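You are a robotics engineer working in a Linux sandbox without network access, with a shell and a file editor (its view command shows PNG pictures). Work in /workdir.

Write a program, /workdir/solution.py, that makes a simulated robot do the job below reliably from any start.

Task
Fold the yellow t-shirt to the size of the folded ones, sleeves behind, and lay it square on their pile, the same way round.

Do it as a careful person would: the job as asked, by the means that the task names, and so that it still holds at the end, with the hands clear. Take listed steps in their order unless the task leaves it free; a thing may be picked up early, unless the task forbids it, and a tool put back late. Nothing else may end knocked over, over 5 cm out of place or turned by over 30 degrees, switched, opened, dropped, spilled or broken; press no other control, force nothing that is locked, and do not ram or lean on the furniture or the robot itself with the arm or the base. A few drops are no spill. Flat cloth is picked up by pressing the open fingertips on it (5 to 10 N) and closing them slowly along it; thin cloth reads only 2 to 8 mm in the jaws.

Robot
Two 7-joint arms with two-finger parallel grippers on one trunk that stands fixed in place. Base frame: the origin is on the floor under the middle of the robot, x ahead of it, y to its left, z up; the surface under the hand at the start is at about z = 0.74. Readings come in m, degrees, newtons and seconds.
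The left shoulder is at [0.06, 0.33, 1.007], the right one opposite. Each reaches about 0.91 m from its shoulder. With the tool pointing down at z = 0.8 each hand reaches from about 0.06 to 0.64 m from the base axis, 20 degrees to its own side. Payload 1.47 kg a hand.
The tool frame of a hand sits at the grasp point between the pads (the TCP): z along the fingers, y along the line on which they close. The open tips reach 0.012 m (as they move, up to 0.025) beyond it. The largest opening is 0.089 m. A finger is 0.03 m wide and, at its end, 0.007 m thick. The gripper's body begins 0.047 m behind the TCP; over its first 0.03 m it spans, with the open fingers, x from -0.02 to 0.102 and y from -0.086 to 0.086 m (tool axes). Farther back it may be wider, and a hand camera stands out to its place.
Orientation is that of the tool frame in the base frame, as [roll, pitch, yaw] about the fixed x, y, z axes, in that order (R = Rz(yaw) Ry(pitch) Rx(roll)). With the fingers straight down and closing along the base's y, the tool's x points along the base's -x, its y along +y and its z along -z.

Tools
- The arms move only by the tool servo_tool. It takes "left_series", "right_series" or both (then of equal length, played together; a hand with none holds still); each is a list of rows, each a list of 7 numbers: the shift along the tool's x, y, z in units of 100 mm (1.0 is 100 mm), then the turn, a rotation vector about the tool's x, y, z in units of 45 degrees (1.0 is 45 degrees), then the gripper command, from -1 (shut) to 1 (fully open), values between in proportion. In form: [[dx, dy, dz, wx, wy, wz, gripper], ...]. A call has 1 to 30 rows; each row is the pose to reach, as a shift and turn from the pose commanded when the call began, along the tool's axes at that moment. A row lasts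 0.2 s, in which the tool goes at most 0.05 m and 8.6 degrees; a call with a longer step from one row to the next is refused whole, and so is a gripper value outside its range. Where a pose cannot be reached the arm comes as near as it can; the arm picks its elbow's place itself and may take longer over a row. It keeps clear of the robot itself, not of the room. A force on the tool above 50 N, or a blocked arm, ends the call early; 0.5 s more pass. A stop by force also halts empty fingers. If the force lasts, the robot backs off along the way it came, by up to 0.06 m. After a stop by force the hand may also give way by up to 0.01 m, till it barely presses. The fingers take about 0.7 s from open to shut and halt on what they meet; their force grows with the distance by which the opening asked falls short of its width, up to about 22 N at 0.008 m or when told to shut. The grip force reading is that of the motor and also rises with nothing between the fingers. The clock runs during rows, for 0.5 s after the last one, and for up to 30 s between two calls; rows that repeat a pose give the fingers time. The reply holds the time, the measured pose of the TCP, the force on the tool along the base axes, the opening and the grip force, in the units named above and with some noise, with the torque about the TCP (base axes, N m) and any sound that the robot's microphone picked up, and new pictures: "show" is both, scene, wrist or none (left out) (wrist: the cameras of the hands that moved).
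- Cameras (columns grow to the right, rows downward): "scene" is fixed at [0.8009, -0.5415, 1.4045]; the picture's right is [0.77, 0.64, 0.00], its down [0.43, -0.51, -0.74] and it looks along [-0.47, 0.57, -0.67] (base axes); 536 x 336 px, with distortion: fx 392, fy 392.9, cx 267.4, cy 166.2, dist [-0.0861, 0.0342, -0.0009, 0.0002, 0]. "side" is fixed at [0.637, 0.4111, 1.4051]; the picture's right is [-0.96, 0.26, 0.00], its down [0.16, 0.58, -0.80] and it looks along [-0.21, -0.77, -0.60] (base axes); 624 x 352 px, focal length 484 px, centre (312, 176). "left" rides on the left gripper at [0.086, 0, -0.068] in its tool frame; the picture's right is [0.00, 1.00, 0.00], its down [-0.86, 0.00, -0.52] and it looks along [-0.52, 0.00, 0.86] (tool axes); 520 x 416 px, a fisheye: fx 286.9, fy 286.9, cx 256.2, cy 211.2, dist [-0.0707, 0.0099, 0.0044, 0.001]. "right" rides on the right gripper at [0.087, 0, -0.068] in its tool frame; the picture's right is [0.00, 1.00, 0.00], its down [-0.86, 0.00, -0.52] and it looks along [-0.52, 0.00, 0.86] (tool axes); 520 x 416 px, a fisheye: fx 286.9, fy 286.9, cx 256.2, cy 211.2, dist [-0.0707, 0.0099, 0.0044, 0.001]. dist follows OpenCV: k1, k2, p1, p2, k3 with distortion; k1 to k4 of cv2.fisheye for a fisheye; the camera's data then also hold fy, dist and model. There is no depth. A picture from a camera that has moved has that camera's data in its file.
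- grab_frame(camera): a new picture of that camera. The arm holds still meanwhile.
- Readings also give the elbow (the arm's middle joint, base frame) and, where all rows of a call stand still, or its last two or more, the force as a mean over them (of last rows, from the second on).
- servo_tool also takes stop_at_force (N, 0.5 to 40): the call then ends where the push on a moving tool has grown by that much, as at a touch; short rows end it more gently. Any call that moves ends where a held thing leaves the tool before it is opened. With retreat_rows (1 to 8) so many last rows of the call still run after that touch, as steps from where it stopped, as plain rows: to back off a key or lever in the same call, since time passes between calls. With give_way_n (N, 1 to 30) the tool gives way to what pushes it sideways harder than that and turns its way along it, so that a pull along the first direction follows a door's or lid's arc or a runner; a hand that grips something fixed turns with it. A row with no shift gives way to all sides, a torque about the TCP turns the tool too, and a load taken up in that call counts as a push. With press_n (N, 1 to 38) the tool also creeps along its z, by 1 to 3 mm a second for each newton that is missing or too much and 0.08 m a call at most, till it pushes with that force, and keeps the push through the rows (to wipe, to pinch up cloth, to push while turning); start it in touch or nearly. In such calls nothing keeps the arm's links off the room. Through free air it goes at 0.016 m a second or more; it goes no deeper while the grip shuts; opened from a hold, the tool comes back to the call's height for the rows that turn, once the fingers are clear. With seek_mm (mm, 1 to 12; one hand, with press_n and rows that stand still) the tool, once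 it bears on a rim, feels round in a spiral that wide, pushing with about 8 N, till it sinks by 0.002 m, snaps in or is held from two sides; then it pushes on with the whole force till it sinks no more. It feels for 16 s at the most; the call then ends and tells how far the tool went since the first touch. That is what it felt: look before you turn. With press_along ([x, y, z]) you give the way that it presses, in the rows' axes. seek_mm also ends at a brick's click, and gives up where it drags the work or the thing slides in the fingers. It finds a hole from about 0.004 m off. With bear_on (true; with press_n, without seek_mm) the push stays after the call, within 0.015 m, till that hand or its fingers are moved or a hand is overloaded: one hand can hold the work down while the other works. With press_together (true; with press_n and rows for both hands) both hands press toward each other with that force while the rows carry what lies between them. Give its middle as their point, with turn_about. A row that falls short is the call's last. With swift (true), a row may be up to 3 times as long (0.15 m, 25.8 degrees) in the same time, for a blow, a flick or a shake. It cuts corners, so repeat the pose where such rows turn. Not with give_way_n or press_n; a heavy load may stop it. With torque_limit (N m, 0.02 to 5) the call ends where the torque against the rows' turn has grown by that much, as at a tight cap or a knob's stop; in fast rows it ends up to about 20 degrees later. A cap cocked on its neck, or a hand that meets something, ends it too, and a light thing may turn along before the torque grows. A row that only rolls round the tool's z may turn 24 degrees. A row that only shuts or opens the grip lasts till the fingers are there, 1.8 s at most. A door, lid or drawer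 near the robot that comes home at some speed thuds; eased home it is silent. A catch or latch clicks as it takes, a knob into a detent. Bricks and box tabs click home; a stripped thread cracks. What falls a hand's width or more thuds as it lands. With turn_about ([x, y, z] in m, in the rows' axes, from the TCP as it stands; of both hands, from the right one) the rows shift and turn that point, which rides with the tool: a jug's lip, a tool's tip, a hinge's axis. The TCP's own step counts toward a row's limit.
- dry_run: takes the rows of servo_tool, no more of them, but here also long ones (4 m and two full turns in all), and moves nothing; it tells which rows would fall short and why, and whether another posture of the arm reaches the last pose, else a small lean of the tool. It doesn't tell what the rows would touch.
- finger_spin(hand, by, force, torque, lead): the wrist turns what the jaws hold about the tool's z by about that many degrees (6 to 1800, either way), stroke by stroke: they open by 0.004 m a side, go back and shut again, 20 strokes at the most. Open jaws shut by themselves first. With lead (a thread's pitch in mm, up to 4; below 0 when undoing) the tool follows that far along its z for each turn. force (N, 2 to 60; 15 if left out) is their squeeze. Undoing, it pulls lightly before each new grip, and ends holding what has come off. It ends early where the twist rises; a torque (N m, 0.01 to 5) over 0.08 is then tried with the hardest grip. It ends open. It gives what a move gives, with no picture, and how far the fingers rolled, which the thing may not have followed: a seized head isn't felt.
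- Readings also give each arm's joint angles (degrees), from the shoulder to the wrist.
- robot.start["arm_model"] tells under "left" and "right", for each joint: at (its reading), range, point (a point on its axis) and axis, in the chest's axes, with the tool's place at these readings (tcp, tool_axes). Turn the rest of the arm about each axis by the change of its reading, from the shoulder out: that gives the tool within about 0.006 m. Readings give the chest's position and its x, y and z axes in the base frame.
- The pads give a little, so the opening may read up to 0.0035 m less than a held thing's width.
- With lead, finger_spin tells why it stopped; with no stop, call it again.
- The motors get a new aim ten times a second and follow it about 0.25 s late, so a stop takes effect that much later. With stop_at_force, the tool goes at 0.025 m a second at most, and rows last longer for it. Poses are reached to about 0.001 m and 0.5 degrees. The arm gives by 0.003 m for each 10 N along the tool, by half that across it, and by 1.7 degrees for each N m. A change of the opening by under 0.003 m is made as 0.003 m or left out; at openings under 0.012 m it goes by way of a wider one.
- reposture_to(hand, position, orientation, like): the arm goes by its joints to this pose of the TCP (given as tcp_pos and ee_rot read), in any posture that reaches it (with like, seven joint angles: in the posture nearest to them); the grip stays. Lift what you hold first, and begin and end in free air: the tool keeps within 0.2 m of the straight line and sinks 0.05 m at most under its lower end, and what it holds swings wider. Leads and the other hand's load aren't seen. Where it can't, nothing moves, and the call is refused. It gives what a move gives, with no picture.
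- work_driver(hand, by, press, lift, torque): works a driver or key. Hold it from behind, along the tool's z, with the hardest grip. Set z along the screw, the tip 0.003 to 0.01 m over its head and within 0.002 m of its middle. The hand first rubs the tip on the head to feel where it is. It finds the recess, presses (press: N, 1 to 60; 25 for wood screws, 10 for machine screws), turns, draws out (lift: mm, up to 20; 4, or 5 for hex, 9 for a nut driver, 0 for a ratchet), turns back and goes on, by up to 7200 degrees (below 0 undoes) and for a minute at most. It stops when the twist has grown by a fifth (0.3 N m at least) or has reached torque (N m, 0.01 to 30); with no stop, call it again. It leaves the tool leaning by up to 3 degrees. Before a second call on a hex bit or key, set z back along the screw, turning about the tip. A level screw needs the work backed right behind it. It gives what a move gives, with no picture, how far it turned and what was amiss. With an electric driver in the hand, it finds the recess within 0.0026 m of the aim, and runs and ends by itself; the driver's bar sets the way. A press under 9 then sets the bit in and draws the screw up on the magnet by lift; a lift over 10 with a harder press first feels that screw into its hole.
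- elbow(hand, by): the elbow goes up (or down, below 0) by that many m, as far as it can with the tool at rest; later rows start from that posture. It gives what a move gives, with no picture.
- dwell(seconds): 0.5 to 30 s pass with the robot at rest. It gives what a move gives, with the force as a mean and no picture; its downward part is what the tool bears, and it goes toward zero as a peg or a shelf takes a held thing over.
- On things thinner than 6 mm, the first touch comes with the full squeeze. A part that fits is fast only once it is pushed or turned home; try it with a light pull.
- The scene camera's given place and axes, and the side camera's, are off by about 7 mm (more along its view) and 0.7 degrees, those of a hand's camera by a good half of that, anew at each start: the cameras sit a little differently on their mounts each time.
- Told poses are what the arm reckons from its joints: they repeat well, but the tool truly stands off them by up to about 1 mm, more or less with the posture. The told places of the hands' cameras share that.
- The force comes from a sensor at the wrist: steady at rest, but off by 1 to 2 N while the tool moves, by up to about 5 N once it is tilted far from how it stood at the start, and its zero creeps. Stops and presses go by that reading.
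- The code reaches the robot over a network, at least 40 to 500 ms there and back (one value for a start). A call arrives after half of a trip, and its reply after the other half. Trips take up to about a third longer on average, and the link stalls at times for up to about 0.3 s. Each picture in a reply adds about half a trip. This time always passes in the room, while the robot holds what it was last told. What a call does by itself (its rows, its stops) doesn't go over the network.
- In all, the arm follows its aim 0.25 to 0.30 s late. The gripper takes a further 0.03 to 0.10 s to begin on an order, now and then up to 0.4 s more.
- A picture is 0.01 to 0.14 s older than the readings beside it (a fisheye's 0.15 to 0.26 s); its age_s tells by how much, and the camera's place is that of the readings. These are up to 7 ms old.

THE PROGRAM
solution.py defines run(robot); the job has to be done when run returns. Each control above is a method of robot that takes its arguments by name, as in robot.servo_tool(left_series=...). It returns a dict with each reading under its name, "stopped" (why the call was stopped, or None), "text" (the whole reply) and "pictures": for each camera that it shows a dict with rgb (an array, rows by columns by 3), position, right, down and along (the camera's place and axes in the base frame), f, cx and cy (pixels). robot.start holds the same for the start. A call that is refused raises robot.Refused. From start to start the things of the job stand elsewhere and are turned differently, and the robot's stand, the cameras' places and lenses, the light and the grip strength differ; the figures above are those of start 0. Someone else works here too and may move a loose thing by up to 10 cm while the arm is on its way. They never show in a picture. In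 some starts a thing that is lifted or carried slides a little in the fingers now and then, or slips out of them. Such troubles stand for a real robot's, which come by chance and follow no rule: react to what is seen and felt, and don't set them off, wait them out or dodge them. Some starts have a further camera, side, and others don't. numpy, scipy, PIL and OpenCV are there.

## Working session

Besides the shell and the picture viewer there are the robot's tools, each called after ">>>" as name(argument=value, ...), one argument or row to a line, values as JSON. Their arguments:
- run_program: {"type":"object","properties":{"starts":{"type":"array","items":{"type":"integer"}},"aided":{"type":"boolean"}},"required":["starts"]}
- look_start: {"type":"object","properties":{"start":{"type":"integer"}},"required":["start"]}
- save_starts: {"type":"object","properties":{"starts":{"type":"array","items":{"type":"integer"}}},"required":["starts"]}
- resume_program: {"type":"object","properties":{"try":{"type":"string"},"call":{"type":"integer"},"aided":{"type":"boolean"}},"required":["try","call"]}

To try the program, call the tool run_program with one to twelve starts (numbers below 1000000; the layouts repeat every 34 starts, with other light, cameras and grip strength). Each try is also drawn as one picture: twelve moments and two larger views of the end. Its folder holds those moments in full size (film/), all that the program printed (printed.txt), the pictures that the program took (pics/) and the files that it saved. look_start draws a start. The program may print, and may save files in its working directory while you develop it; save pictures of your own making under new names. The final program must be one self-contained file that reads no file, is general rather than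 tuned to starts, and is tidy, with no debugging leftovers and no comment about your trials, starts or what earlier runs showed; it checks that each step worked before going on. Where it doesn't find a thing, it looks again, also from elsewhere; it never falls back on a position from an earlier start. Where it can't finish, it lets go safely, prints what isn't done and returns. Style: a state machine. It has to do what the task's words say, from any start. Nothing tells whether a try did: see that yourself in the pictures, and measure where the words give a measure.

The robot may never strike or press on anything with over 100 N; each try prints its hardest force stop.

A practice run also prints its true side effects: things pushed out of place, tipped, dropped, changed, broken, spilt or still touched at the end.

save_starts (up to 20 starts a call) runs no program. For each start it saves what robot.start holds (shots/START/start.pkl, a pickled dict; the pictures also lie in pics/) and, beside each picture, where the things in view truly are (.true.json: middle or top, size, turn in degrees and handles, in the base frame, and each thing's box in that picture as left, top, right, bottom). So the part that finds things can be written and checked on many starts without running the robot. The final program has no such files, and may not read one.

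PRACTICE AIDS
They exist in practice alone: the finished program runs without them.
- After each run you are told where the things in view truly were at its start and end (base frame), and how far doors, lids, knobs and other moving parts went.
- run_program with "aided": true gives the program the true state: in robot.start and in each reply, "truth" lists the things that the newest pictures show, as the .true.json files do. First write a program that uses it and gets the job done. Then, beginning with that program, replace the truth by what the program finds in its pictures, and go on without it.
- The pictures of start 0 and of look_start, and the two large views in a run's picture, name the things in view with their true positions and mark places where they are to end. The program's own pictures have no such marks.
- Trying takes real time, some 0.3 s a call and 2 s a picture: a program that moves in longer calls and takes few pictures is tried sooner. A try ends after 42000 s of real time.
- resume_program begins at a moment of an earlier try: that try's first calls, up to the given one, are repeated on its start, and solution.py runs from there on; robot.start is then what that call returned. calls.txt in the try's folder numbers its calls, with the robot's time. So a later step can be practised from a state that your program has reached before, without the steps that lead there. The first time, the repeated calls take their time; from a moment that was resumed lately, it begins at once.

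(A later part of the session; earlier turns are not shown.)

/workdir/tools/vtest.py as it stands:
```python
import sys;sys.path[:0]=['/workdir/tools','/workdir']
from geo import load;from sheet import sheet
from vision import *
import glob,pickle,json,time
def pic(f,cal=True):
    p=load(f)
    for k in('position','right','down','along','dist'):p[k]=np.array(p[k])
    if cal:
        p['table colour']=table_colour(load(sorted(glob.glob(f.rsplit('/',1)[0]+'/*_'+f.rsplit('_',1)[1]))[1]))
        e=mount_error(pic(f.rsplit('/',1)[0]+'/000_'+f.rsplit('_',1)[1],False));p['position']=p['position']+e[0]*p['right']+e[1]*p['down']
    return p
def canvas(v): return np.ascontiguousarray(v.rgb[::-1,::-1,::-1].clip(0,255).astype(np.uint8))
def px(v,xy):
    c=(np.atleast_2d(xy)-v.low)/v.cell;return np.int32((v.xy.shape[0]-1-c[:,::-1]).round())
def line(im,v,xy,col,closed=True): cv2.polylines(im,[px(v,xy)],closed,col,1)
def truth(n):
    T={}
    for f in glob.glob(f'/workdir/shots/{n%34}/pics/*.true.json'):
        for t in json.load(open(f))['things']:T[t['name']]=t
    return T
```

```bash
cd /workdir; cat dev.py; for f in drv.py trials.py dryall.py mock.py mockall.sh replay.py; do echo "=== $f"; cat tools/$f; done; cat solution.py
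```

```text
"development helpers: logging wrapper and truth access"
import time,os,json,builtins,numpy as np
def print(*a,**k):
    with open("log.txt","a") as o: builtins.print(*a,file=o)
class TimeUp(Exception):pass
class Logged:
    def __init__(s,robot,limit=1e9):
        s.limit=limit
        s.r=robot;s.start=robot.start;s.Refused=robot.Refused;s.t0=time.time();s.n=0;s.truth={};s.eat(robot.start)
    def eat(s,r):
        for t in r.get('truth') or []: s.truth[t['name']]=t
    @property
    def shirt(s): return s.truth['yellow t-shirt']
    def __getattr__(s,name):
        def call(**k):
            if time.time()-s.t0>s.limit: raise TimeUp()
            s.n+=1;r=getattr(s.r,name)(**k);s.eat(r)
            if name=='dry_run':
                if 'every row' not in r['text']: print(f'#{s.n} dry:',r['text'][:330],flush=True)
            elif name=='grab_frame': print(f'#{s.n} pic',k['camera'],flush=True)
            else:
                extra=[l for l in r['text'].split('\n') if not l.startswith(('clock','left_','right_','chest','left joints','right joints','truth'))]
                f=lambda v,d=3:'('+','.join(f'{x:.{d}f}' for x in v)+')'
                print(f"#{s.n} [{r['clock']:.1f}|{time.time()-s.t0:.0f}]",*[f"{h[0]}{f(r[h+'_tcp_pos'])} w{r[h+'_grip_width']*1000:.1f} F{f(r[h+'_contact_force'],1)} j{f(np.array(r[h+'_joint angles'])[[0,2,6]],0)}" for h in('left','right') if h+'_series' in k or name!='servo_tool'],*[e[:200] for e in extra],flush=True)
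            if r.get('truth') and r.get('pictures'):
                for t in r['truth']:
                    if t['name'].startswith(('yellow','folded teal')):
                        with open('truth.jsonl','a') as o:o.write(json.dumps({'call':s.n,'clock':r.get('clock'),'cams':list(r['pictures']),**t})+'\n')
            return r
        return call
def start_number():
    return int(os.environ.get('MOCK_START') or os.getcwd().split('start')[-1].split('_')[0])

def drive(run,robot,minutes):
    import traceback
    try: run(Logged(robot,minutes*60))
    except TimeUp: print('TIME UP')
    except Exception: print(traceback.format_exc())
=== drv.py
import sys;sys.path[:0]=['/workdir','/workdir/tools']
import job,dev
from trials import make,observe
A,B,C,D=(0,8),(0,15),(0,0),(.05,8)
c=lambda a,b,**k:dict(corner={-1:a,1:b},**k)
V={66:c(A,A),100:c(B,B,least_far=-.07,trials=make('D D2 D3 W2 Q2 S1 S2 U2'.split())),67:c(C,C),34:c(B,A),52:c(D,D,redo=True),60:c(A,B,redo=True),
   64:c(B,C,redo=True),40:c(A,A),61:c(C,B),47:c(D,C,redo=True),37:c(B,B,one_hand=True,redo=True),55:c(A,D,one_hand=True)}
def run(robot):
    n=dev.start_number();job.P.update({'trials':observe,**V.get(n,{})});dev.print(V.get(n))
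    dev.drive(job.run,robot,130)
=== trials.py
"carry experiments with the packet held: logs where hem corners and neck are, relative to the hands"
import numpy as np,job,dev
from core import *
def report(J,hs,name):
    r=J.hands.robot
    if not r.truth: return
    t=r.shirt;f=lambda p:np.r_[J.pile.local(np.array(p[:2]))[0]-u,p[2]-J.pile_height].round(3).tolist()
    u=np.mean([J.pile.local(J.hands.pose[h].tip[:2])[0] for h in hs]);hem=sorted(t['own_corners'][:2],key=lambda p:-J.pile.local(np.array(p[:2]))[1])
    dev.print('note',name,'u',round(u,3),'hemL',f(hem[0]),'hemR',f(hem[1]),'neck',f(t['neck']))
def swings(H):
    end=[(0,H-.01),(.005,.12),(.03,.055)];pump=lambda a:[(a/2,H),(a,H),(a/2,H)]
    return {'D':pump(.14)+end,'D2':pump(.14)+[(0,H)]+pump(.14)+end,'D3':(pump(.14)+[(0,H)])*2+pump(.14)+end,
     'W2':pump(.2)+[(0,H)]+pump(.2)+end,'Q2':pump(.14)+[(0,H)]+pump(.14)+[(0,H-.03),(.02,.06)],
     'S2':[(.14,H),(.14,H),(0,H),(0,H),(.14,H),(.14,H),(0,H),(0,H-.03),(.02,.06)],
     'S1':[(.14,H),(.14,H),(0,H),(0,H-.03),(.02,.06)],
     'U2':pump(.14)+[(0,H)]+[(.07,H),(.14,H),(.07,H-.01),(0,H+.04),(.005,.15),(.03,.055)]}
def make(names):
    def trials(J,hs,swung,H,start):
        A=J.hands;report(J,hs,'start')
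        for name in names:
            rows=[swung(*r) for r in swings(H)[name]]
            if not all(all(r.values()) for r in rows): dev.print('note',name,'no rows');continue
            t=A.reply['clock'];n=len(A.fill(joined(*rows),.145,25)['left'])
            ok=A.move(joined(*rows),.145,25,swift=True,show='scene')
            report(J,hs,f"{name} rows {n} t {A.reply['clock']-t:.2f} {ok}")
            A.go(start,.048,hold=3);A.expect_hold(hs)
    return trials
def observe(J,hs,*a): report(J,hs,'start')
=== dryall.py
import sys,os,importlib,traceback;sys.path[:0]=['/workdir','/workdir/tools']
import core,dev,mock
def run(robot):
    k=dev.start_number();A=core.Arms(robot)
    for h in core.HANDS: A.reposture(h,core.parked(h))
    for n in range(k,34,12):
        os.environ['MOCK_START']=str(n);dev.print('=== start',n);sys.modules.pop('job',None)
        import job
        m=mock.Mock(n);m.real=A;dev.drive(job.run,m,20);dev.print('END',m.stage)
=== mock.py
"kinematic mock with a scripted, drawn cloth: checks row limits, reach, wrist range and the code paths"
import sys,os,pickle,json,numpy as np,runpy,cv2
sys.path.insert(0,'/workdir')
from scipy.spatial.transform import Rotation as Rot
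import core,vision
import vision
from vision import Frame,SHIRT,along_outline,project,HANDS
SH=pickle.load(open('/workdir/tools/shapes.pkl','rb'))
EDGE={n:e for e,l in {.37:(0,6,9,19,24,27),.32:(2,4,12,13,26,28,32,33),.27:(5,7,10,16,23,25,29,30),.22:(1,3,8,11,14,15,17,18,20,21,22,31)}.items() for n in l}
rect=lambda a,b,c,d:np.array([[a,c],[b,c],[b,d],[a,d]])
circ=lambda c,r:np.array(c)+r*np.array([core.direction(a) for a in range(0,360,20)])
YEL,RED,TEAL,WOOD,DARK=(200,160,45),(205,70,50),(70,120,115),(165,135,108),(150,118,30)
class Refused(Exception):pass
class Mock:
    Refused=Refused
    def __init__(s,n):
        s.start=pickle.load(open(f'/workdir/shots/{n%34}/start.pkl','rb'));T={}
        for c in s.start['pictures']:
            for t in json.load(open(f'/workdir/shots/{n%34}/pics/000_{c}.true.json'))['things']:T[t['name']]=t
        s.T=T;s.t=0;s.edge=EDGE[n%34];s.k=0
        for h in HANDS: s.start['pictures'][h]['rgb']=np.full((416,520,3),128,np.uint8)
        s.p={h:np.array(s.start[h+'_tcp_pos']) for h in HANDS};s.R={h:Rot.from_euler('xyz',s.start[h+'_ee_rot'],degrees=True).as_matrix() for h in HANDS}
        s.w={h:0.0888 for h in HANDS};s.yaw={h:0. for h in HANDS}
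        sh=T['yellow t-shirt'];c=np.array(sh['centre'][:2]);s.fr=Frame(c,core.heading(np.array(sh['neck'][:2])-c));s.stage='heap';s.shape=SH['heap']
        t=T['folded teal t-shirt'];s.pile=Frame(t['centre'][:2],t['yaw']+90);s.stop=T.get('caddy stopper',{'centre':[0,-.7]})['centre'][1]
        s.grab={};s.top=None;s.rolled=int(os.environ.get('MOCK_ROLLED',n%2))
    def tip(s,h): return s.p[h]+s.R[h][:,2]*core.tip_length(s.w[h])
    def released(s,hs):
        tips=[s.tip(h)[:2] for h in hs]
        if len(hs)==2 and s.top is not None:
            mid=(tips[0]+tips[1])/2;f=Frame(mid,core.heading(tips[0]-tips[1])-90)
            if f.u@(s.top-mid)<0: f=Frame(mid,f.angle+180)
            if s.stage=='heap': s.fr,s.stage,s.shape=f,'s1',SH['s1']
            elif np.linalg.norm(tips[0]-tips[1])>.38: s.fr,s.stage,s.shape=Frame(f.place([.35,0]),f.angle+180),'turned',np.array([[0,.156],[.25,.156],[.27,.19],[.35,.235],[.36,0],[.35,-.235],[.27,-.19],[.25,-.156],[0,-.156]])
            elif f.u[0]>-.7: s.fr,s.stage,s.shape=Frame(f.place([-.015,0]),f.angle),'turned',np.array([[0,.156],[.2,.15],[.25,.18],[.31,.1],[.31,-.1],[.25,-.18],[.2,-.15],[0,-.156]])
            else: s.fr,s.stage,s.shape=Frame(f.place([-.015,0]),f.angle),'flat',along_outline(SHIRT,.005)
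        elif s.stage in('flat','side'):
            vs=[s.fr.local(s.grab[h])[1] for h in hs]
            if min(vs)*max(vs)<0: s.stage='packet';s.shape=rect(.21,.432,-.085,.085)
            else: v=vs[0];s.stage='side';lim=.085+(.3*np.abs(s.shape[:,0])+(s.shape[:,0]>.25) if len(hs)==1 and s.fr.local(s.grab[hs[0]])[0]<.15 else 0);s.shape[:,1]=np.sign(v)*np.minimum(s.shape[:,1]*np.sign(v),lim)
        elif s.top is not None and s.stage!='packet': s.fr=Frame(tips[0],core.heading(s.top-tips[0]));s.stage='heap';s.shape=np.array([[0,0],[.2,.07],[.4,.06],[.5,0],[.35,-.06],[.15,-.05]])
        else: s.stage='placed';s.fr=s.pile;s.shape=rect(-.11,.11,-.092,.092)
        s.grab={};s.top=None
    def pic(s,c):
        if c not in HANDS: return s.start['pictures'][c]
        R=s.R[c];sn,cs=np.sin(np.radians(31.2)),np.cos(np.radians(31.2))
        p={**s.start['pictures'][c],'position':s.p[c]+R@core.CAMERA_AT,'right':R[:,1],'down':R@[-cs,0,-sn],'along':R@[-sn,0,cs]}
        im=np.full((416,520,3),60,np.uint8);e=s.edge
        def draw(xy,z,col):
            q=along_outline(xy,.004);u,v=project(p,np.c_[q,np.full(len(q),z)]);cv2.fillPoly(im,[np.int32(np.c_[u,v]*16)],col,cv2.LINE_AA,4)
        for y in np.arange(-1,.5,.1): draw(rect(e,e+.7,y,y+.11),.74,WOOD)
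        draw(rect(e+.42,e+.6,-1,s.stop+.205),.74,(200,200,210));draw(rect(e+.08,e+.3,-1,s.stop+.02),.74,(90,120,100))
        for z in(.745,.76,.78,.802): draw(s.pile.place(rect(-.108,.108,-.09,.09)),z,TEAL if z>.8 else (60,70,110))
        draw(s.pile.place(circ((-.05,0),.03)),.802,RED)
        z=.817 if s.stage=='placed' else .745
        draw(s.fr.place(np.array([[-.01,.14],[.04,.2],[.12,.19],[.1,.14],[.2,.1],[.41,.09],[.37,-.13],[.06,-.11],[.04,-.15],[-.01,-.15]]) if s.stage=='s1' and s.rolled else s.shape),z,YEL)
        if s.stage=='s1': draw(s.fr.place(circ((.07,.02),.02)),z,RED);draw(s.fr.place(np.array([[.392,.08],[.389,.08],[.352,-.12],[.355,-.12]]) if s.rolled else Frame(*SH['hem']).place(rect(.016,.019,-.14,.14))),z,DARK)
        if s.stage=='turned': draw(s.fr.place(rect(.016,.019,-.15,.15)),z,DARK)
        if s.stage=='placed': draw(s.fr.place(circ((-.05,0),.03)),z,RED)
        p['rgb']=im;s.k+=1
        if os.environ.get('MOCK_PICS'): cv2.imwrite(f'/tmp/mock/{s.k:03d}.png',im[...,::-1])
        return p
    def rd(s,h,p,R,yaw): return core.Pose.read({h+'_tcp_pos':p,h+'_ee_rot':Rot.from_matrix(R).as_euler('xyz',degrees=True)},h,yaw,0)
    def run(s,k,dry):
        ser={h:k[h+'_series'] for h in HANDS if k.get(h+'_series')}
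        n=len(next(iter(ser.values())));assert all(len(v)==n for v in ser.values())
        if not 1<=n<=30: raise Refused('rows')
        m=3 if k.get('swift') else 1
        P={h:[(s.p[h],s.R[h])]+[(s.p[h]+s.R[h]@np.array(r[:3])/10,s.R[h]@Rot.from_rotvec(np.array(r[3:6])*45,degrees=True).as_matrix()) for r in v] for h,v in ser.items()}
        for h,v in P.items():
            for a,b in zip(v,v[1:]):
                if not dry and(np.linalg.norm(a[0]-b[0])>0.05*m or np.degrees(Rot.from_matrix(a[1].T@b[1]).magnitude())>8.6*m): raise Refused('step')
        yaw=dict(s.yaw)
        for i in range(1,n+1):
            for h in P:
                q=s.rd(h,*P[h][i],yaw[h]);yaw[h]=q.yaw
                if not 0.14<core.stretch(h,q)<0.649: return f'{h} hand would fall short: row {i} stretch {core.stretch(h,q):.3f} {q.p}'
                if abs(q.yaw-core.middle_yaw(h,q.p))>185: return f'{h} hand would fall short: row {i} joint 7'
            if not dry:
                rel=[]
                for h in P:
                    w=max(0.006,(ser[h][i-1][6]+1)*0.0444);s.p[h],s.R[h]=P[h][i];s.yaw[h]=yaw[h]
                    if w>.0061 and h in s.grab and s.w[h]<.0061: rel.append(h)
                    if w<.0061<s.w[h]: s.grab[h]=s.tip(h)[:2]
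                    s.w[h]=w
                if rel: s.released(rel)
                if s.grab and min(s.p[h][2] for h in s.grab)>1.13: s.top=np.mean([s.p[h][:2] for h in s.grab],axis=0)
                s.t+=0.2
                if 3<k.get('stop_at_force',0)<5 and s.stage=='placed' and min(s.tip(h)[2] for h in P)<.812: return 'stopped: touch'
                if k.get('stop_at_force',9)<3 and np.linalg.norm(s.tip('left')-s.tip('right'))>(.45 if s.stage=='s1' and s.rolled else .28): return 'stopped: the force on the tool changed'
    def force(s,h):
        R=s.R[h];low=s.tip(h)[2]-.013*abs(R[2,0])-(s.w[h]/2+.006)*abs(R[2,1]);floor=.812 if s.stage=='placed' and s.pile.outside(s.p[h][:2],np.array([.22,.18]))==0 else .7415
        return [0,0,float(np.clip((floor-low)*3000,0,60))]
    def reply(s,text='',stopped=None,cams=()):
        r={'text':text,'stopped':stopped,'clock':s.t,'pictures':{c:s.pic(c) for c in cams}}
        for h in HANDS: r.update({h+'_tcp_pos':list(s.p[h].round(4)),h+'_ee_rot':list(Rot.from_matrix(s.R[h]).as_euler('xyz',degrees=True).round(1)),h+'_grip_width':s.w[h],h+'_contact_force':s.force(h),h+'_grasp_force':0,h+'_joint angles':[0]*7})
        return r
    real=None
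    def poses(s,k):
        W={}
        for h in HANDS:
            q=s.rd(h,s.p[h],s.R[h],s.yaw[h]);q.width=s.w[h];W[h]=[q]
            for r in k.get(h+'_series') or []:
                q=s.rd(h,s.p[h]+s.R[h]@np.array(r[:3])/10,s.R[h]@Rot.from_rotvec(np.array(r[3:6])*45,degrees=True).as_matrix(),q.yaw);q.width=(r[6]+1)*.0444;W[h].append(q)
        return W
    def ask(s,W):
        A=s.real;paths=A.fill(W,.4,100.)
        return A.robot.dry_run(**{h+'_series':A.rows(h,p[:30]) for h,p in paths.items()})['text']
    def dry_run(s,**k):
        if s.real:
            try: t=s.ask({h:w[1:] for h,w in s.poses(k).items()})
            except s.real.robot.Refused as e: t='REFUSED fall short '+str(e)
            return {'text':t,'stopped':None}
        return {'text':s.run(k,True) or 'every row is in reach','stopped':None}
    def servo_tool(s,**k):
        if s.real and s.t>8 and k.get('stop_at_force',9)>3:
            t=s.ask({h:[w[0]]+w[1::2]+w[-1:] for h,w in s.poses(k).items()})
            if 'fall short' in t: open('log.txt','a').write('MOVE '+t[:260]+'\n')
        t=s.run(k,False);s.t+=0.7
        return s.reply(t or '',t if t and t.startswith('stopped') else None,[h for h in HANDS if k.get(h+'_series')] if k.get('show') in('wrist','both') else [])
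    def grab_frame(s,camera): return s.reply(cams=[camera])
    def reposture_to(s,hand,position,orientation,like=None):
        s.p[hand]=np.array(position);s.R[hand]=Rot.from_euler('xyz',orientation,degrees=True).as_matrix();s.t+=3
        s.yaw[hand]=s.rd(hand,s.p[hand],s.R[hand],core.middle_yaw(hand,position)).yaw;return s.reply()
    def dwell(s,seconds): s.t+=seconds;return s.reply()
if __name__=='__main__':
    os.makedirs('/tmp/mock',exist_ok=True);os.chdir('/tmp/mock');open('log.txt','w')
    for n in sys.argv[1:]:
        os.environ['MOCK_START']=n;open('log.txt','a').write(f'=== start {n}\n');sys.modules.pop('job',None)
        m=Mock(int(n));runpy.run_path(os.environ.get('MOCK_FILE','/workdir/solution.py'))['run'](m);print(n,m.stage,round(m.t))
=== mockall.sh
cd /workdir; python3 tools/mock.py ${@:-$(seq 0 33)} | tr '\n' ';'; echo; bash tools/digest.sh /tmp/mock/log.txt
=== replay.py
"replay helpers: a Job that is set up from a run's pictures and only plans"
import sys,re,os;sys.path[:0]=['/workdir/tools','/workdir']
from vtest import *
import dev,builtins;dev.print=builtins.print
import job,mock
from looks import looks
class Planned(Exception):pass
def setup(run,n):
    d=f'/workdir/runs/{run}_start{n}';m=mock.Mock(n);J=job.Job(m);J.hands.unwind(HANDS)
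    fs=[f for f in sorted(glob.glob(d+'/pics/*_left.png')+glob.glob(d+'/pics/*_right.png')) if not f.split('/')[-1].startswith('000')][:4]
    l=next(l for l in open(d+'/log.txt') if l.startswith('pile'));x,y,a,L,W,h=map(float,re.findall(r'-?\d+\.?\d*',l))
    J.pile,J.pile_size,J.pile_height=Frame((x,y),a),np.array([L,W]),h
    J.table=Table([pic(f) for f in fs],J.pile,J.pile_size);J.dir=d
    def stop(p): raise Planned(p)
    J.take_up=stop
    return J
def see(J,k,z=TABLE+.004):
    p=pic(glob.glob(f'{J.dir}/pics/{k}*.png')[0]);J.cloth=View(p,z,p['position'][:2]-[.03,0]).shirt();J.shirt_at=J.cloth.centre
    J.find_shirt=lambda *a:J.cloth
    return J.cloth
import sys;sys.path[:0]=['/workdir','/workdir/tools']
import job,dev
def run(robot):
    J=job.Job(dev.Logged(robot));J.survey()
```

```bash
cd /workdir; ls runs | tail -30; cat tools/digest.sh tools/brief.sh; cat tools/chk.py; cat /tmp/r1.py 2>/dev/null; nproc
```

```text
015_start52
015_start55
015_start60
015_start61
015_start64
015_start66
015_start67
016_start1
016_start10
016_start11
016_start12
016_start14
016_start15
016_start2
016_start4
016_start5
016_start7
016_start8
016_start9
017_start16
017_start17
017_start19
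017_start20
017_start22
017_start23
017_start24
017_start25
017_start28
017_start29
017_start31
grep -hE "===|TROUBLE|^lay|^carry|not folded|^fold|Error|File|MOVE" $@ | sed -E "s/\{'left.*//;s/[][]//g;s/\b0\././g;s/  */ /g;s/^lay //;s/^fold //;s/^corners/C/;s/^sleeves/S/;s/^turn/T/;s/^hem/H/;s/ $//" | cut -c1-${W:-70} | tr '\n' '|' | sed 's/=== start /\n/g' | cut -c1-${L:-230}
# brief.sh RUN [starts]: one line per event
r=$1; shift
for d in $(if [ $# = 0 ]; then ls -d /workdir/runs/${r}_start*; else for n in $@; do echo /workdir/runs/${r}_start$n; done; fi); do echo "== ${d##*/} $(head -1 $d/log.txt | tr -d "' " | cut -c1-90)"; grep -E "^(assess|taut|TROUBLE|strip|packet|result|TIME|The shirt|Trace|[A-Za-z]*Error|note)" $d/log.txt | sed -e 's/array//g;s/  */ /g;s/\[ /[/g;s/ \]/]/g;s/0\./\./g;s/^assess fit/A/;s/ print / /;s/hem .*area/a/' | cut -c1-125 | tr '\n' '|'; echo; done
"chk.py out cols RUN start...: the look of each check state, laid flat in the true pile frame with the pile's true outline"
import sys,re,json;sys.path[:0]=['/workdir/tools']
from vtest import *
out,cols,run=sys.argv[1],int(sys.argv[2]),sys.argv[3];ims=[];lab=[]
def check_pics(d):
    "picture files of the look in each check"
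    L=open(d+'/log.txt').read().split('\n');res=[]
    from looks import looks
    fs=list(looks(d))
    T=[json.loads(l) for l in open(d+'/truth.jsonl')] if os.path.exists(d+'/truth.jsonl') else []
    pile=next(l for l in L if l.startswith('pile'))
    x,y,a=map(float,re.findall(r'-?\d+\.?\d*',pile)[:3])
    for f in fs:
        p=pic(f)
        if abs(p['position'][2]-(.812+.33))<.03 and np.linalg.norm(p['position'][:2]-[x,y])<.15:
            c=View(p,.812,(x,y)).shirt()
            if c and np.linalg.norm(c.centre-[x,y])<.1: res.append((f,p,Frame((x,y),a)))
    return res
import os
if __name__=='__main__':
  for n in sys.argv[4:]:
    for f,p,fr in check_pics(f'/workdir/runs/{run}_start{n}'):
        res=.001;h=.17;s=np.arange(-h,h,res);uv=np.stack(np.meshgrid(-s,-s,indexing='ij'),-1)
        xy=fr.place(uv);im=cv2.remap(p['rgb'],*project(p,np.dstack([xy,np.full(xy.shape[:2],.812)])),cv2.INTER_CUBIC)
        im=np.uint8(np.clip(im*(185/np.percentile(im[120:220,120:220,0],60)),0,255))[...,::-1].copy()
        a,b=int(.229/2/res),int(.189/2/res);c=len(s)//2
        cv2.rectangle(im,(c-b,c-a),(c+b,c+a),(255,0,0),1)
        ims.append(im);lab.append(f'{n}/{f.split("/")[-1][:5]}')
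  sheet(ims,cols,out,1.0,lab)
import sys;sys.path[:0]=['/workdir/tools']
from replay import *
for n,k in ((64,'025_r'),(61,'039_r'),(64,'041_r')):
    J=setup('015',n);see(J,k);J.lays=[None,'corners'];print(J.assess(),J.left_side())
    pl=J.place_to_turn();print('place',pl.origin,pl.angle)
    side=J.left_side()[0]
    grips={h:job.end_grips(J.cloth,J.hem,side*SIDE[h],.012,.026,(0,25,50),tilt=4) for h in HANDS}
    for h in HANDS: print(h,[(round(d),g.spot.round(2).tolist(),round(p.yaw),p.lean.round().tolist()) for d,g,p in J.pinches(h,grips[h])])
    oc=J.can
    def can(p,w):
        bad=[(h,i,'None' if q is None else 'pile') for h,way in w.items() for i,q in enumerate(way) if q is None or J.meets_pile(q)]
        r=oc(p,w);print('  can',r,bad);return r
    J.can=can
    try: J.turn()
    except (Planned,job.Trouble) as e: print(type(e))
2
```

```bash
cd /workdir; bash tools/brief.sh 015 60 64 61 2>&1 | cut -c1-1800
```

```text
== 015_start60 {corner:{-1:(0,8),1:(0,15)},redo:True}
A .3 [.727 -.188] -170 False False len .0 a .0343|taut corners .27|A .59 [.281 -.169] 0 True True len .294 a .1011|taut turn .289|A .42 [.387 -.184] -5 False False len .311 a .075|TROUBLE lay_by_hem: a hand did not arrive|A .42 [.388 -.185] -5 False False len .31 a .0751|taut hem .31|A .9 [.749 -.176] -153 False False len .253 a .1423|strip [-.007 -.238] [.434 .238]|strip [-.004 -.231] [.435 .238]|strip [-.006 -.098] [.433 .24]|strip [-.005 -.098] [.435 .24]|strip [-.005 -.1] [.432 .088]|TROUBLE fold_hem: the pinch caught no cloth|strip [.001 -.101] [.432 .093]|TROUBLE fold_hem: stopped in row 14 (left hand): the force on the tool passed its limit at 52 N (the readings are from after |strip [.196 -.106] [.432 .094]|packet [.233 .199] [.197 -.106] [.43 .093]|note start u .147 hemL [-.007, .082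] hemR [-.008, .06] neck [.028, .02]|result [-.007 -.016] [.014 .011] (-2.7, ([.253, .212]))|A .33 [.512 -.034] -93 False False len .0 a .0417|A .42 [.531 -.425] 129 False False len .0 a .0485|A .36 [.525 -.564] 75 False False len .0 a .0548|taut corners .477|A .71 [.658 -.275] -180 False False len .295 a .1098|taut hem .313|TIME UP|
== 015_start64 {corner:{-1:(0,15),1:(0,0)},redo:True}
A .3 [.73 -.246] -172 False False len .0 a .0344|taut corners .287|A .5 [.28 -.233] 0 True True len .277 a .0892|TROUBLE turn: the arms cannot take the shirt up by these corners|taut corners .39|A .65 [.459 -.455] 107 False False len .285 a .08|TROUBLE lay_by_hem: the arms cannot take the shirt up by these corners|taut corners .461|A .48 [.479 -.44] 127 False False len .237 a .0605|taut corners .365|A .46 [.313 -.314] 12 False False len .216 a .0544|taut corners .423|A .26 [.494 -.454] 104 False False len .151 a .0374|taut corners .329|A .39 [.28 -.276] 0 False False len .286 a .0355|A .38 [.565 -.408] 138 False False len .0 a .032|TIME UP|
== 015_start61 {corner:{-1:(0,0),1:(0,15)}}
A .3 [.697 -.112] -186 False False len .0 a .0332|taut corners .25|A .34 [.731 -.067] -166 True True len .0 a .0777|taut corners .465|A .49 [.542 -.066] -109 False False len .335 a .0761|TROUBLE turn: the arms cannot take the shirt up by these corners|taut corners .468|A .62 [.391 -.244] -4 False False len .314 a .0972|taut hem .315|A .94 [.779 -.091] -159 True True len .305 a .135|taut turn .303|A .33 [.298 -.087] -2 False False len .31 a .0754|taut hem .308|A .73 [.776 -.095] -162 False False len .312 a .1319|taut sleeves .441|A .74 [.714 -.2] -179 False False len .306 a .1084|taut hem .304|A .93 [.784 -.095] -161 False False len .309 a .137|strip [-.003 -.198] [.428 .203]|strip [-.007 -.192] [.425 .203]|strip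 [-.008 -.078] [.425 .202]|strip [-.01 -.078] [.424 .203]|strip [-.008 -.078] [.426 .088]|packet [.219 .17] [.205 -.085] [.423 .086]|TIME UP|
```

```bash
cd /workdir; python3 tools/chk.py v/chk15.png 4 015 34 40 47 52 60 67 66 100; bash tools/brief.sh 015 34 40 47 52 67 66 100 2>&1 | cut -c1-1100
```

```text
== 015_start34 {corner:{-1:(0,15),1:(0,8)}}
A .3 [.703 -.105] -164 False False len .0 a .0343|taut corners .264|A .52 [.33 -.132] -1 True True len .241 a .0849|taut sleeves .474|A .73 [.69 -.203] 175 True True len .308 a .1148|TROUBLE turn: the pinch caught no cloth|A .62 [.333 -.182] -2 True True len .291 a .1132|taut turn .303|A .65 [.722 -.127] -177 False False len .302 a .0978|taut hem .31|A .95 [.781 -.088] -158 False False len .316 a .1376|strip [-.001 -.219] [.436 .2]|strip [-.004 -.22] [.436 .201]|strip [-.009 -.09] [.435 .201]|strip [-.004 -.089] [.436 .185]|strip [-.007 -.09] [.437 .092]|packet [.217 .195] [.215 -.096] [.432 .1]|note start u .072 hemL [.013, .034] hemR [.012, .037] neck [.048, .023]|result [-.006 -.017] [.005 .017] (3.5, ([.237, .219]))|
== 015_start40 {corner:{-1:(0,8),1:(0,8)}}
A .3 [.696 -.006] -181 False False len .0 a .034|taut corners .268|A .63 [.335 -.009] -1 True True len .296 a .0953|taut turn .299|A .58 [.433 -.142] 1 False False len .303 a .0957|taut hem .313|A .94 [.792 -.066] -168 False False len .306 a .1387|strip [-.004 -.226] [.434 .207]|strip [-.007 -.221] [.434 .208]|strip [-.009 -.093] [.433 .208]|strip [-.009 -.093] [.434 .202]|strip [-.007 -.094] [.433 .092]|packet [.218 .204] [.219 -.103] [.431 .101]|note start u .149 hemL [-.006, .025] hemR [-.013, .041] neck [.03, .029]|result [-.011 -.019] [-.002 .016] (-4.3, ([.242, .221]))|
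== 015_start47 {corner:{-1:(0.05,8),1:(0,0)},redo:True}
A .3 [.604 .049] -148 False False len .17 a .0337|taut corners .26|A .62 [.274 .01] -1 True True len .278 a .095|taut turn .286|A .62 [.659 -.143] -177 False False len .292 a .1098|taut hem .307|A .92 [.776 -.044] -178 False False len .305 a .1373|strip [-. -.206] [.434 .208]|strip [-.003 -.199] [.432 .208]|strip [-.004 -.095] [.432 .209]|strip [-.009 -.096] [.427 .174]|strip [-.008 -.097] [.43 .091]|packet [.217 .193] [.217 -.103] [.435 .09]|note start u .114 hemL [.005, .036] hemR [.033, .052] neck [.046, .044]|result [-.018 -.001] [-.015 .021] (4.3, ([.226, .198]))|A .33 [.374 .21] -20 True True len .16 a .0355|A .36 [.483 .161] -157 True True len .163 a .0351|A .43 [.41 -.117] 6 False False len .0 a .0581|taut corners .446|TIME UP|
== 015_start52 {corner:{-1:(0.05,8),1:(0.05,8)},redo:True}
A .3 [.582 .155] -154 False False len .0 a .0349|taut corners .273|A .52 [.247 .012] -1 True True len .261 a .0886|taut sleeves .475|A .67 [.402 -.226] 85 True True len .307 a .1074|taut turn .312|A .56 [.327 -.001] 6 False False len .313 a .1092|taut hem .319|A .95 [.719 .001] -179 False False len .317 a .1439|strip [-.005 -.225] [.439 .205]|strip [-.004 -.222] [.435 .203]|strip [-.003 -.096] [.435 .204]|strip [-.003 -.097] [.435 .198]|strip [-.004 -.097] [.436 .1]|packet [.216 .202] [.214 -.101] [.431 .102]|note start u .079 hemL [.017, .02] hemR [.008, .046] neck [.035, .035]|result [-.012 -.012] [-.006 .014] (4.0, ([.234, .215]))|A .33 [.549 -.17] 109 True True len .206 a .0589|taut corners .474|A .6 [.4 -.179] 125 True True len .307 a .0739|taut turn .321|A .71 [.48 .175] -86 True False len .3 a .1117|taut hem .309|TIME UP|
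== 015_start67 {corner:{-1:(0,0),1:(0,0)}}
A .3 [.643 .118] 171 False False len .0 a .035|taut corners .27|A .73 [.679 -.064] 158 True True len .301 a .1091|taut turn .32|TROUBLE turn: stopped in row 11 (left hand): the held thing left the tool; the commanded pose is now the measured one|A .38 [.513 .11] -66 True True len .183 a .0636|taut corners .471|A .56 [.483 -.161] 123 True True len .288 a .0774|taut turn .29|A .57 [.544 -.338] 94 False False len .299 a .1089|taut hem .303|A .88 [.793 .019] -178 False False len .31 a .1391|strip [-.005 -.187] [.44 .206]|strip [-.013 -.182] [.438 .205]|strip [-.003 -.1] [.44 .2]|strip [-.003 -.1] [.437 .178]|strip [-.002 -.1] [.432 .092]|packet [.222 .213] [.21 -.111] [.431 .102]|note start u .043 hemL [.004, .036] hemR [.01, .048] neck [.053, .03]|result [-.001 -.014] [.015 .022] (2.2, ([.242, .225]))|
== 015_start66 {corner:{-1:(0,8),1:(0,8)}}
A .3 [.696 .191] -183 False False len .0 a .0348|TROUBLE spread: the shirt slipped from the fingers|A .4 [.335 .047] 35 False False len .0 a .0529|A .41 [.396 -.09] -3 False False len .286 a .0482|A .31 [.618 -.061] 109 False False len .0 a .0509|A .34 [.294 -.222] 55 True True len .272 a .0477|taut corners .479|A .51 [.451 -.177] 104 False False len .0 a .0917|taut corners .476|A .7 [.612 .013] -179 False False len .309 a .1087|taut hem .309|A .89 [.746 .032] -180 True True len .308 a .1367|taut turn .31|A .54 [.486 -.292] 87 False False len .304 a .1098|taut hem .309|A .95 [.736 .045] -181 False False len .319 a .1402|strip [-.007 -.191] [.437 .237]|strip [-.01 -.184] [.438 .236]|strip [-.008 -.097] [.438 .235]|strip [-.014 -.098] [.436 .234]|TIME UP|
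== 015_start100 {corner:{-1:(0,15),1:(0,15)},least_far:-0.07,trials:<functionmake.<locals>.trialsat0x7ff65
A .31 [.699 .194] -182 False False len .0 a .0351|taut corners .269|A .76 [.623 -.039] 158 True True len .307 a .1056|taut turn .32|A .67 [.488 .039] -89 False False len .308 a .1149|taut hem .321|A .92 [.734 .08] -180 False False len .317 a .1438|strip [-.008 -.215] [.439 .218]|strip [-.005 -.213] [.441 .215]|strip [-.01 -.095] [.441 .216]|strip [-.013 -.094] [.438 .217]|strip [-.01 -.094] [.437 .082]|packet [.222 .186] [.211 -.092] [.434 .094]|note start u -.05 hemL [.001, .035] hemR [.01, .056] neck [.016, .03]|note D rows 6 t 3.60 True u -.081 hemL [.11, .003] hemR [.12, .004] neck [.16, .006]|note D2 rows 10 t 3.50 True u -.082 hemL [.1, .004] hemR [.095, .007] neck [.15, .002]|note D3 rows 14 t 5.20 True u -.081 hemL [.11, .007] hemR [.112, .003] neck [.153, .002]|note W2 rows 10 t 4.10 True u -.081 hemL [.088, .008] hemR [.099, .006] neck [.132, .01]|note Q2 rows 9 t 3.90 True u -.07 hemL [.097, .005] hemR [.094, .003] neck [.126, .002]|note S1 rows 7 t 2.70 False u -.071 hemL [.034, .016] hemR [.036, .005] neck [.083, .002]|TROUBLE carry: a hand did not arrive|The shirt is no
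```

View /workdir/v/chk15.png

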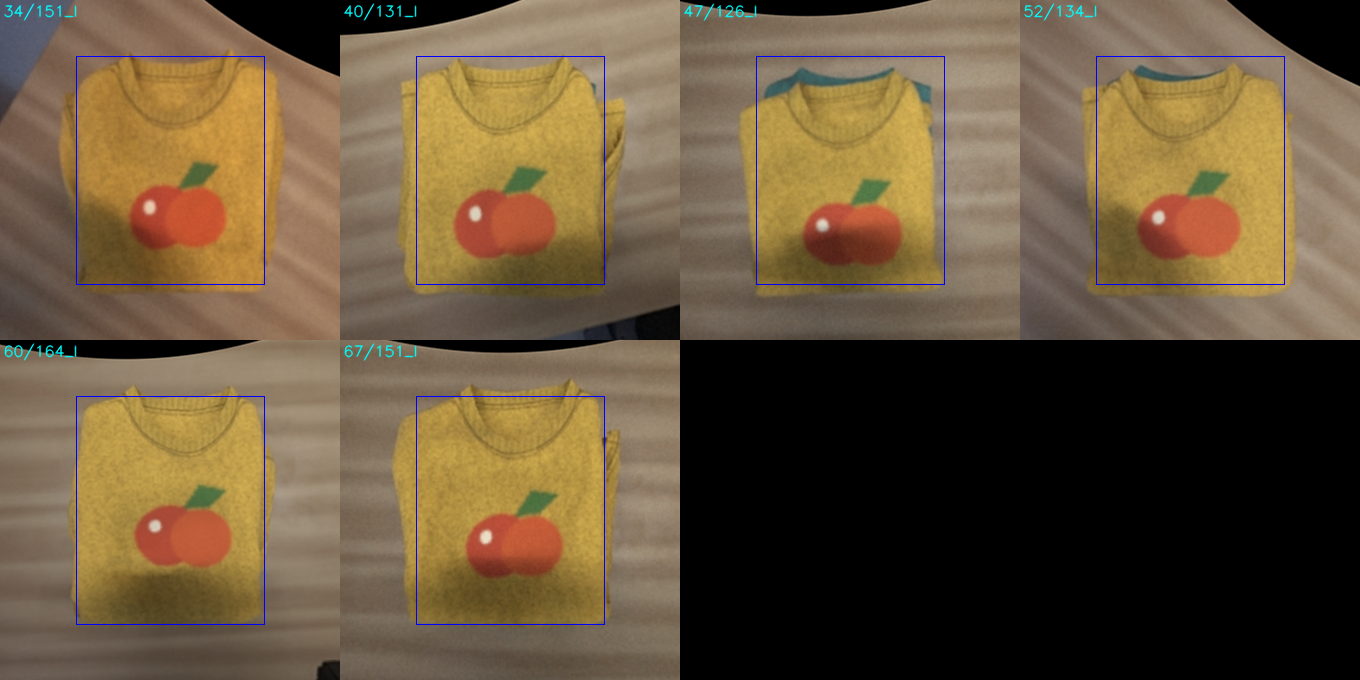

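```bash
cd /workdir; python3 /tmp/r1.py 2>&1 | cut -c1-260 | awk '/can False/{n++; if(n>3) next} !/can False/{n=0} {print}'; grep -hE "^lay turn" runs/015_*/log.txt runs/011_*/log.txt | cut -c1-80
```

```text
assess fit 0.5 [ 0.28  -0.233] 0 print True True len 0.277 hem (array([ 0.656, -0.279]), 166) area 0.0892
lay_by_hem (-1, False)
place [ 0.5798011 -0.12     ] -100.0
left [(136, [0.66, -0.15], 76, [0.0, -33.0]), (107, [0.66, -0.15], 281, [8.0, -19.0]), (70, [0.66, -0.15], 101, [2.0, -30.0]), (91, [0.66, -0.16], 306, [7.0, -17.0]), (47, [0.66, -0.16], 126, [7.0, -17.0])]
right [(0, [0.6, -0.4], -104, [-4.0, 1.0]), (0, [0.6, -0.4], -284, [-4.0, 1.0]), (12, [0.6, -0.4], -129, [-3.0, 2.0]), (13, [0.6, -0.4], -309, [-3.0, 2.0]), (25, [0.61, -0.39], -154, [-2.0, 4.0]), (50, [0.61, -0.39], -334, [-2.0, 4.0])]
  can False [('left', 1, 'None'), ('left', 2, 'None'), ('left', 3, 'None')]
  can False [('left', 1, 'None'), ('left', 2, 'None'), ('left', 3, 'None')]
  can False [('left', 1, 'None'), ('left', 2, 'None'), ('left', 3, 'None')]
<class 'job.OutOfReach'>
assess fit 0.49 [ 0.543 -0.066] -109 print False False len 0.0 hem None area 0.0762
Traceback (most recent call last):
  File "/tmp/r1.py", line 4, in <module>
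    J=setup('015',n);see(J,k);J.lays=[None,'corners'];print(J.assess(),J.left_side())
                                                                       ~~~~~~~~~~~^^
  File "/workdir/job.py", line 403, in left_side
    return (side, True) if side * self.hem.v[1] > -0.3 else (-side, False)
                                  ^^^^^^^^^^
AttributeError: 'NoneType' object has no attribute 'v'
lay turn [0.48  0.005] -90.0 0.3 {'left': 180, 'right': -180}
lay turn [ 0.568 -0.015] -90.0 0.25 {'left': 205, 'right': -180}
lay turn [ 0.568 -0.015] -90.0 0.25 {'left': 180, 'right': -180}
lay turn [0.472 0.055] -85.0 0.3 {'left': 185, 'right': -175}
lay turn [0.472 0.055] -85.0 0.3 {'left': 185, 'right': -175}
lay turn [ 0.572 -0.015] -90.0 0.25 {'left': 205, 'right': -180}
lay turn [ 0.516 -0.015] -90.0 0.3 {'left': 180, 'right': -180}
lay turn [0.472 0.145] -85.0 0.3 {'left': 185, 'right': -175}
lay turn [0.472 0.145] -85.0 0.3 {'left': 185, 'right': -175}
lay turn [0.472 0.155] -85.0 0.3 {'left': 185, 'right': -175}
lay turn [ 0.549 -0.065] -95.0 0.2 {'left': 45, 'right': -365}
lay turn [ 0.572 -0.035] -90.0 0.2 {'left': 180, 'right': -230}
lay turn [0.472 0.035] -85.0 0.3 {'left': 185, 'right': -175}
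lay turn [ 0.524 -0.015] -90.0 0.25 {'left': 205, 'right': -180}
lay turn [ 0.524 -0.015] -90.0 0.3 {'left': 180, 'right': -180}
lay turn [ 0.568 -0.015] -90.0 0.25 {'left': 205, 'right': -180}
lay turn [ 0.48  -0.015] -90.0 0.3 {'left': 180, 'right': -180}
lay turn [ 0.48  -0.015] -90.0 0.3 {'left': 50, 'right': -180}
lay turn [0.472 0.055] -85.0 0.3 {'left': 185, 'right': -175}
lay turn [0.472 0.165] -85.0 0.3 {'left': 185, 'right': -175}
lay turn [0.472 0.165] -85.0 0.3 {'left': 185, 'right': -175}
lay turn [0.472 0.095] -85.0 0.3 {'left': 185, 'right': -175}
lay turn [ 0.553 -0.045] -95.0 0.2 {'left': 225, 'right': -185}
lay turn [ 0.572 -0.025] -90.0 0.2 {'left': 180, 'right': -180}
lay turn [ 0.577 -0.115] -100.0 0.15 {'left': 220, 'right': -190}
lay turn [0.48  0.015] -90.0 0.3 {'left': 180, 'right': -180}
lay turn [0.52  0.055] -90.0 0.3 {'left': 180, 'right': -180}
lay turn [ 0.564 -0.015] -90.0 0.25 {'left': 180, 'right': -180}
```

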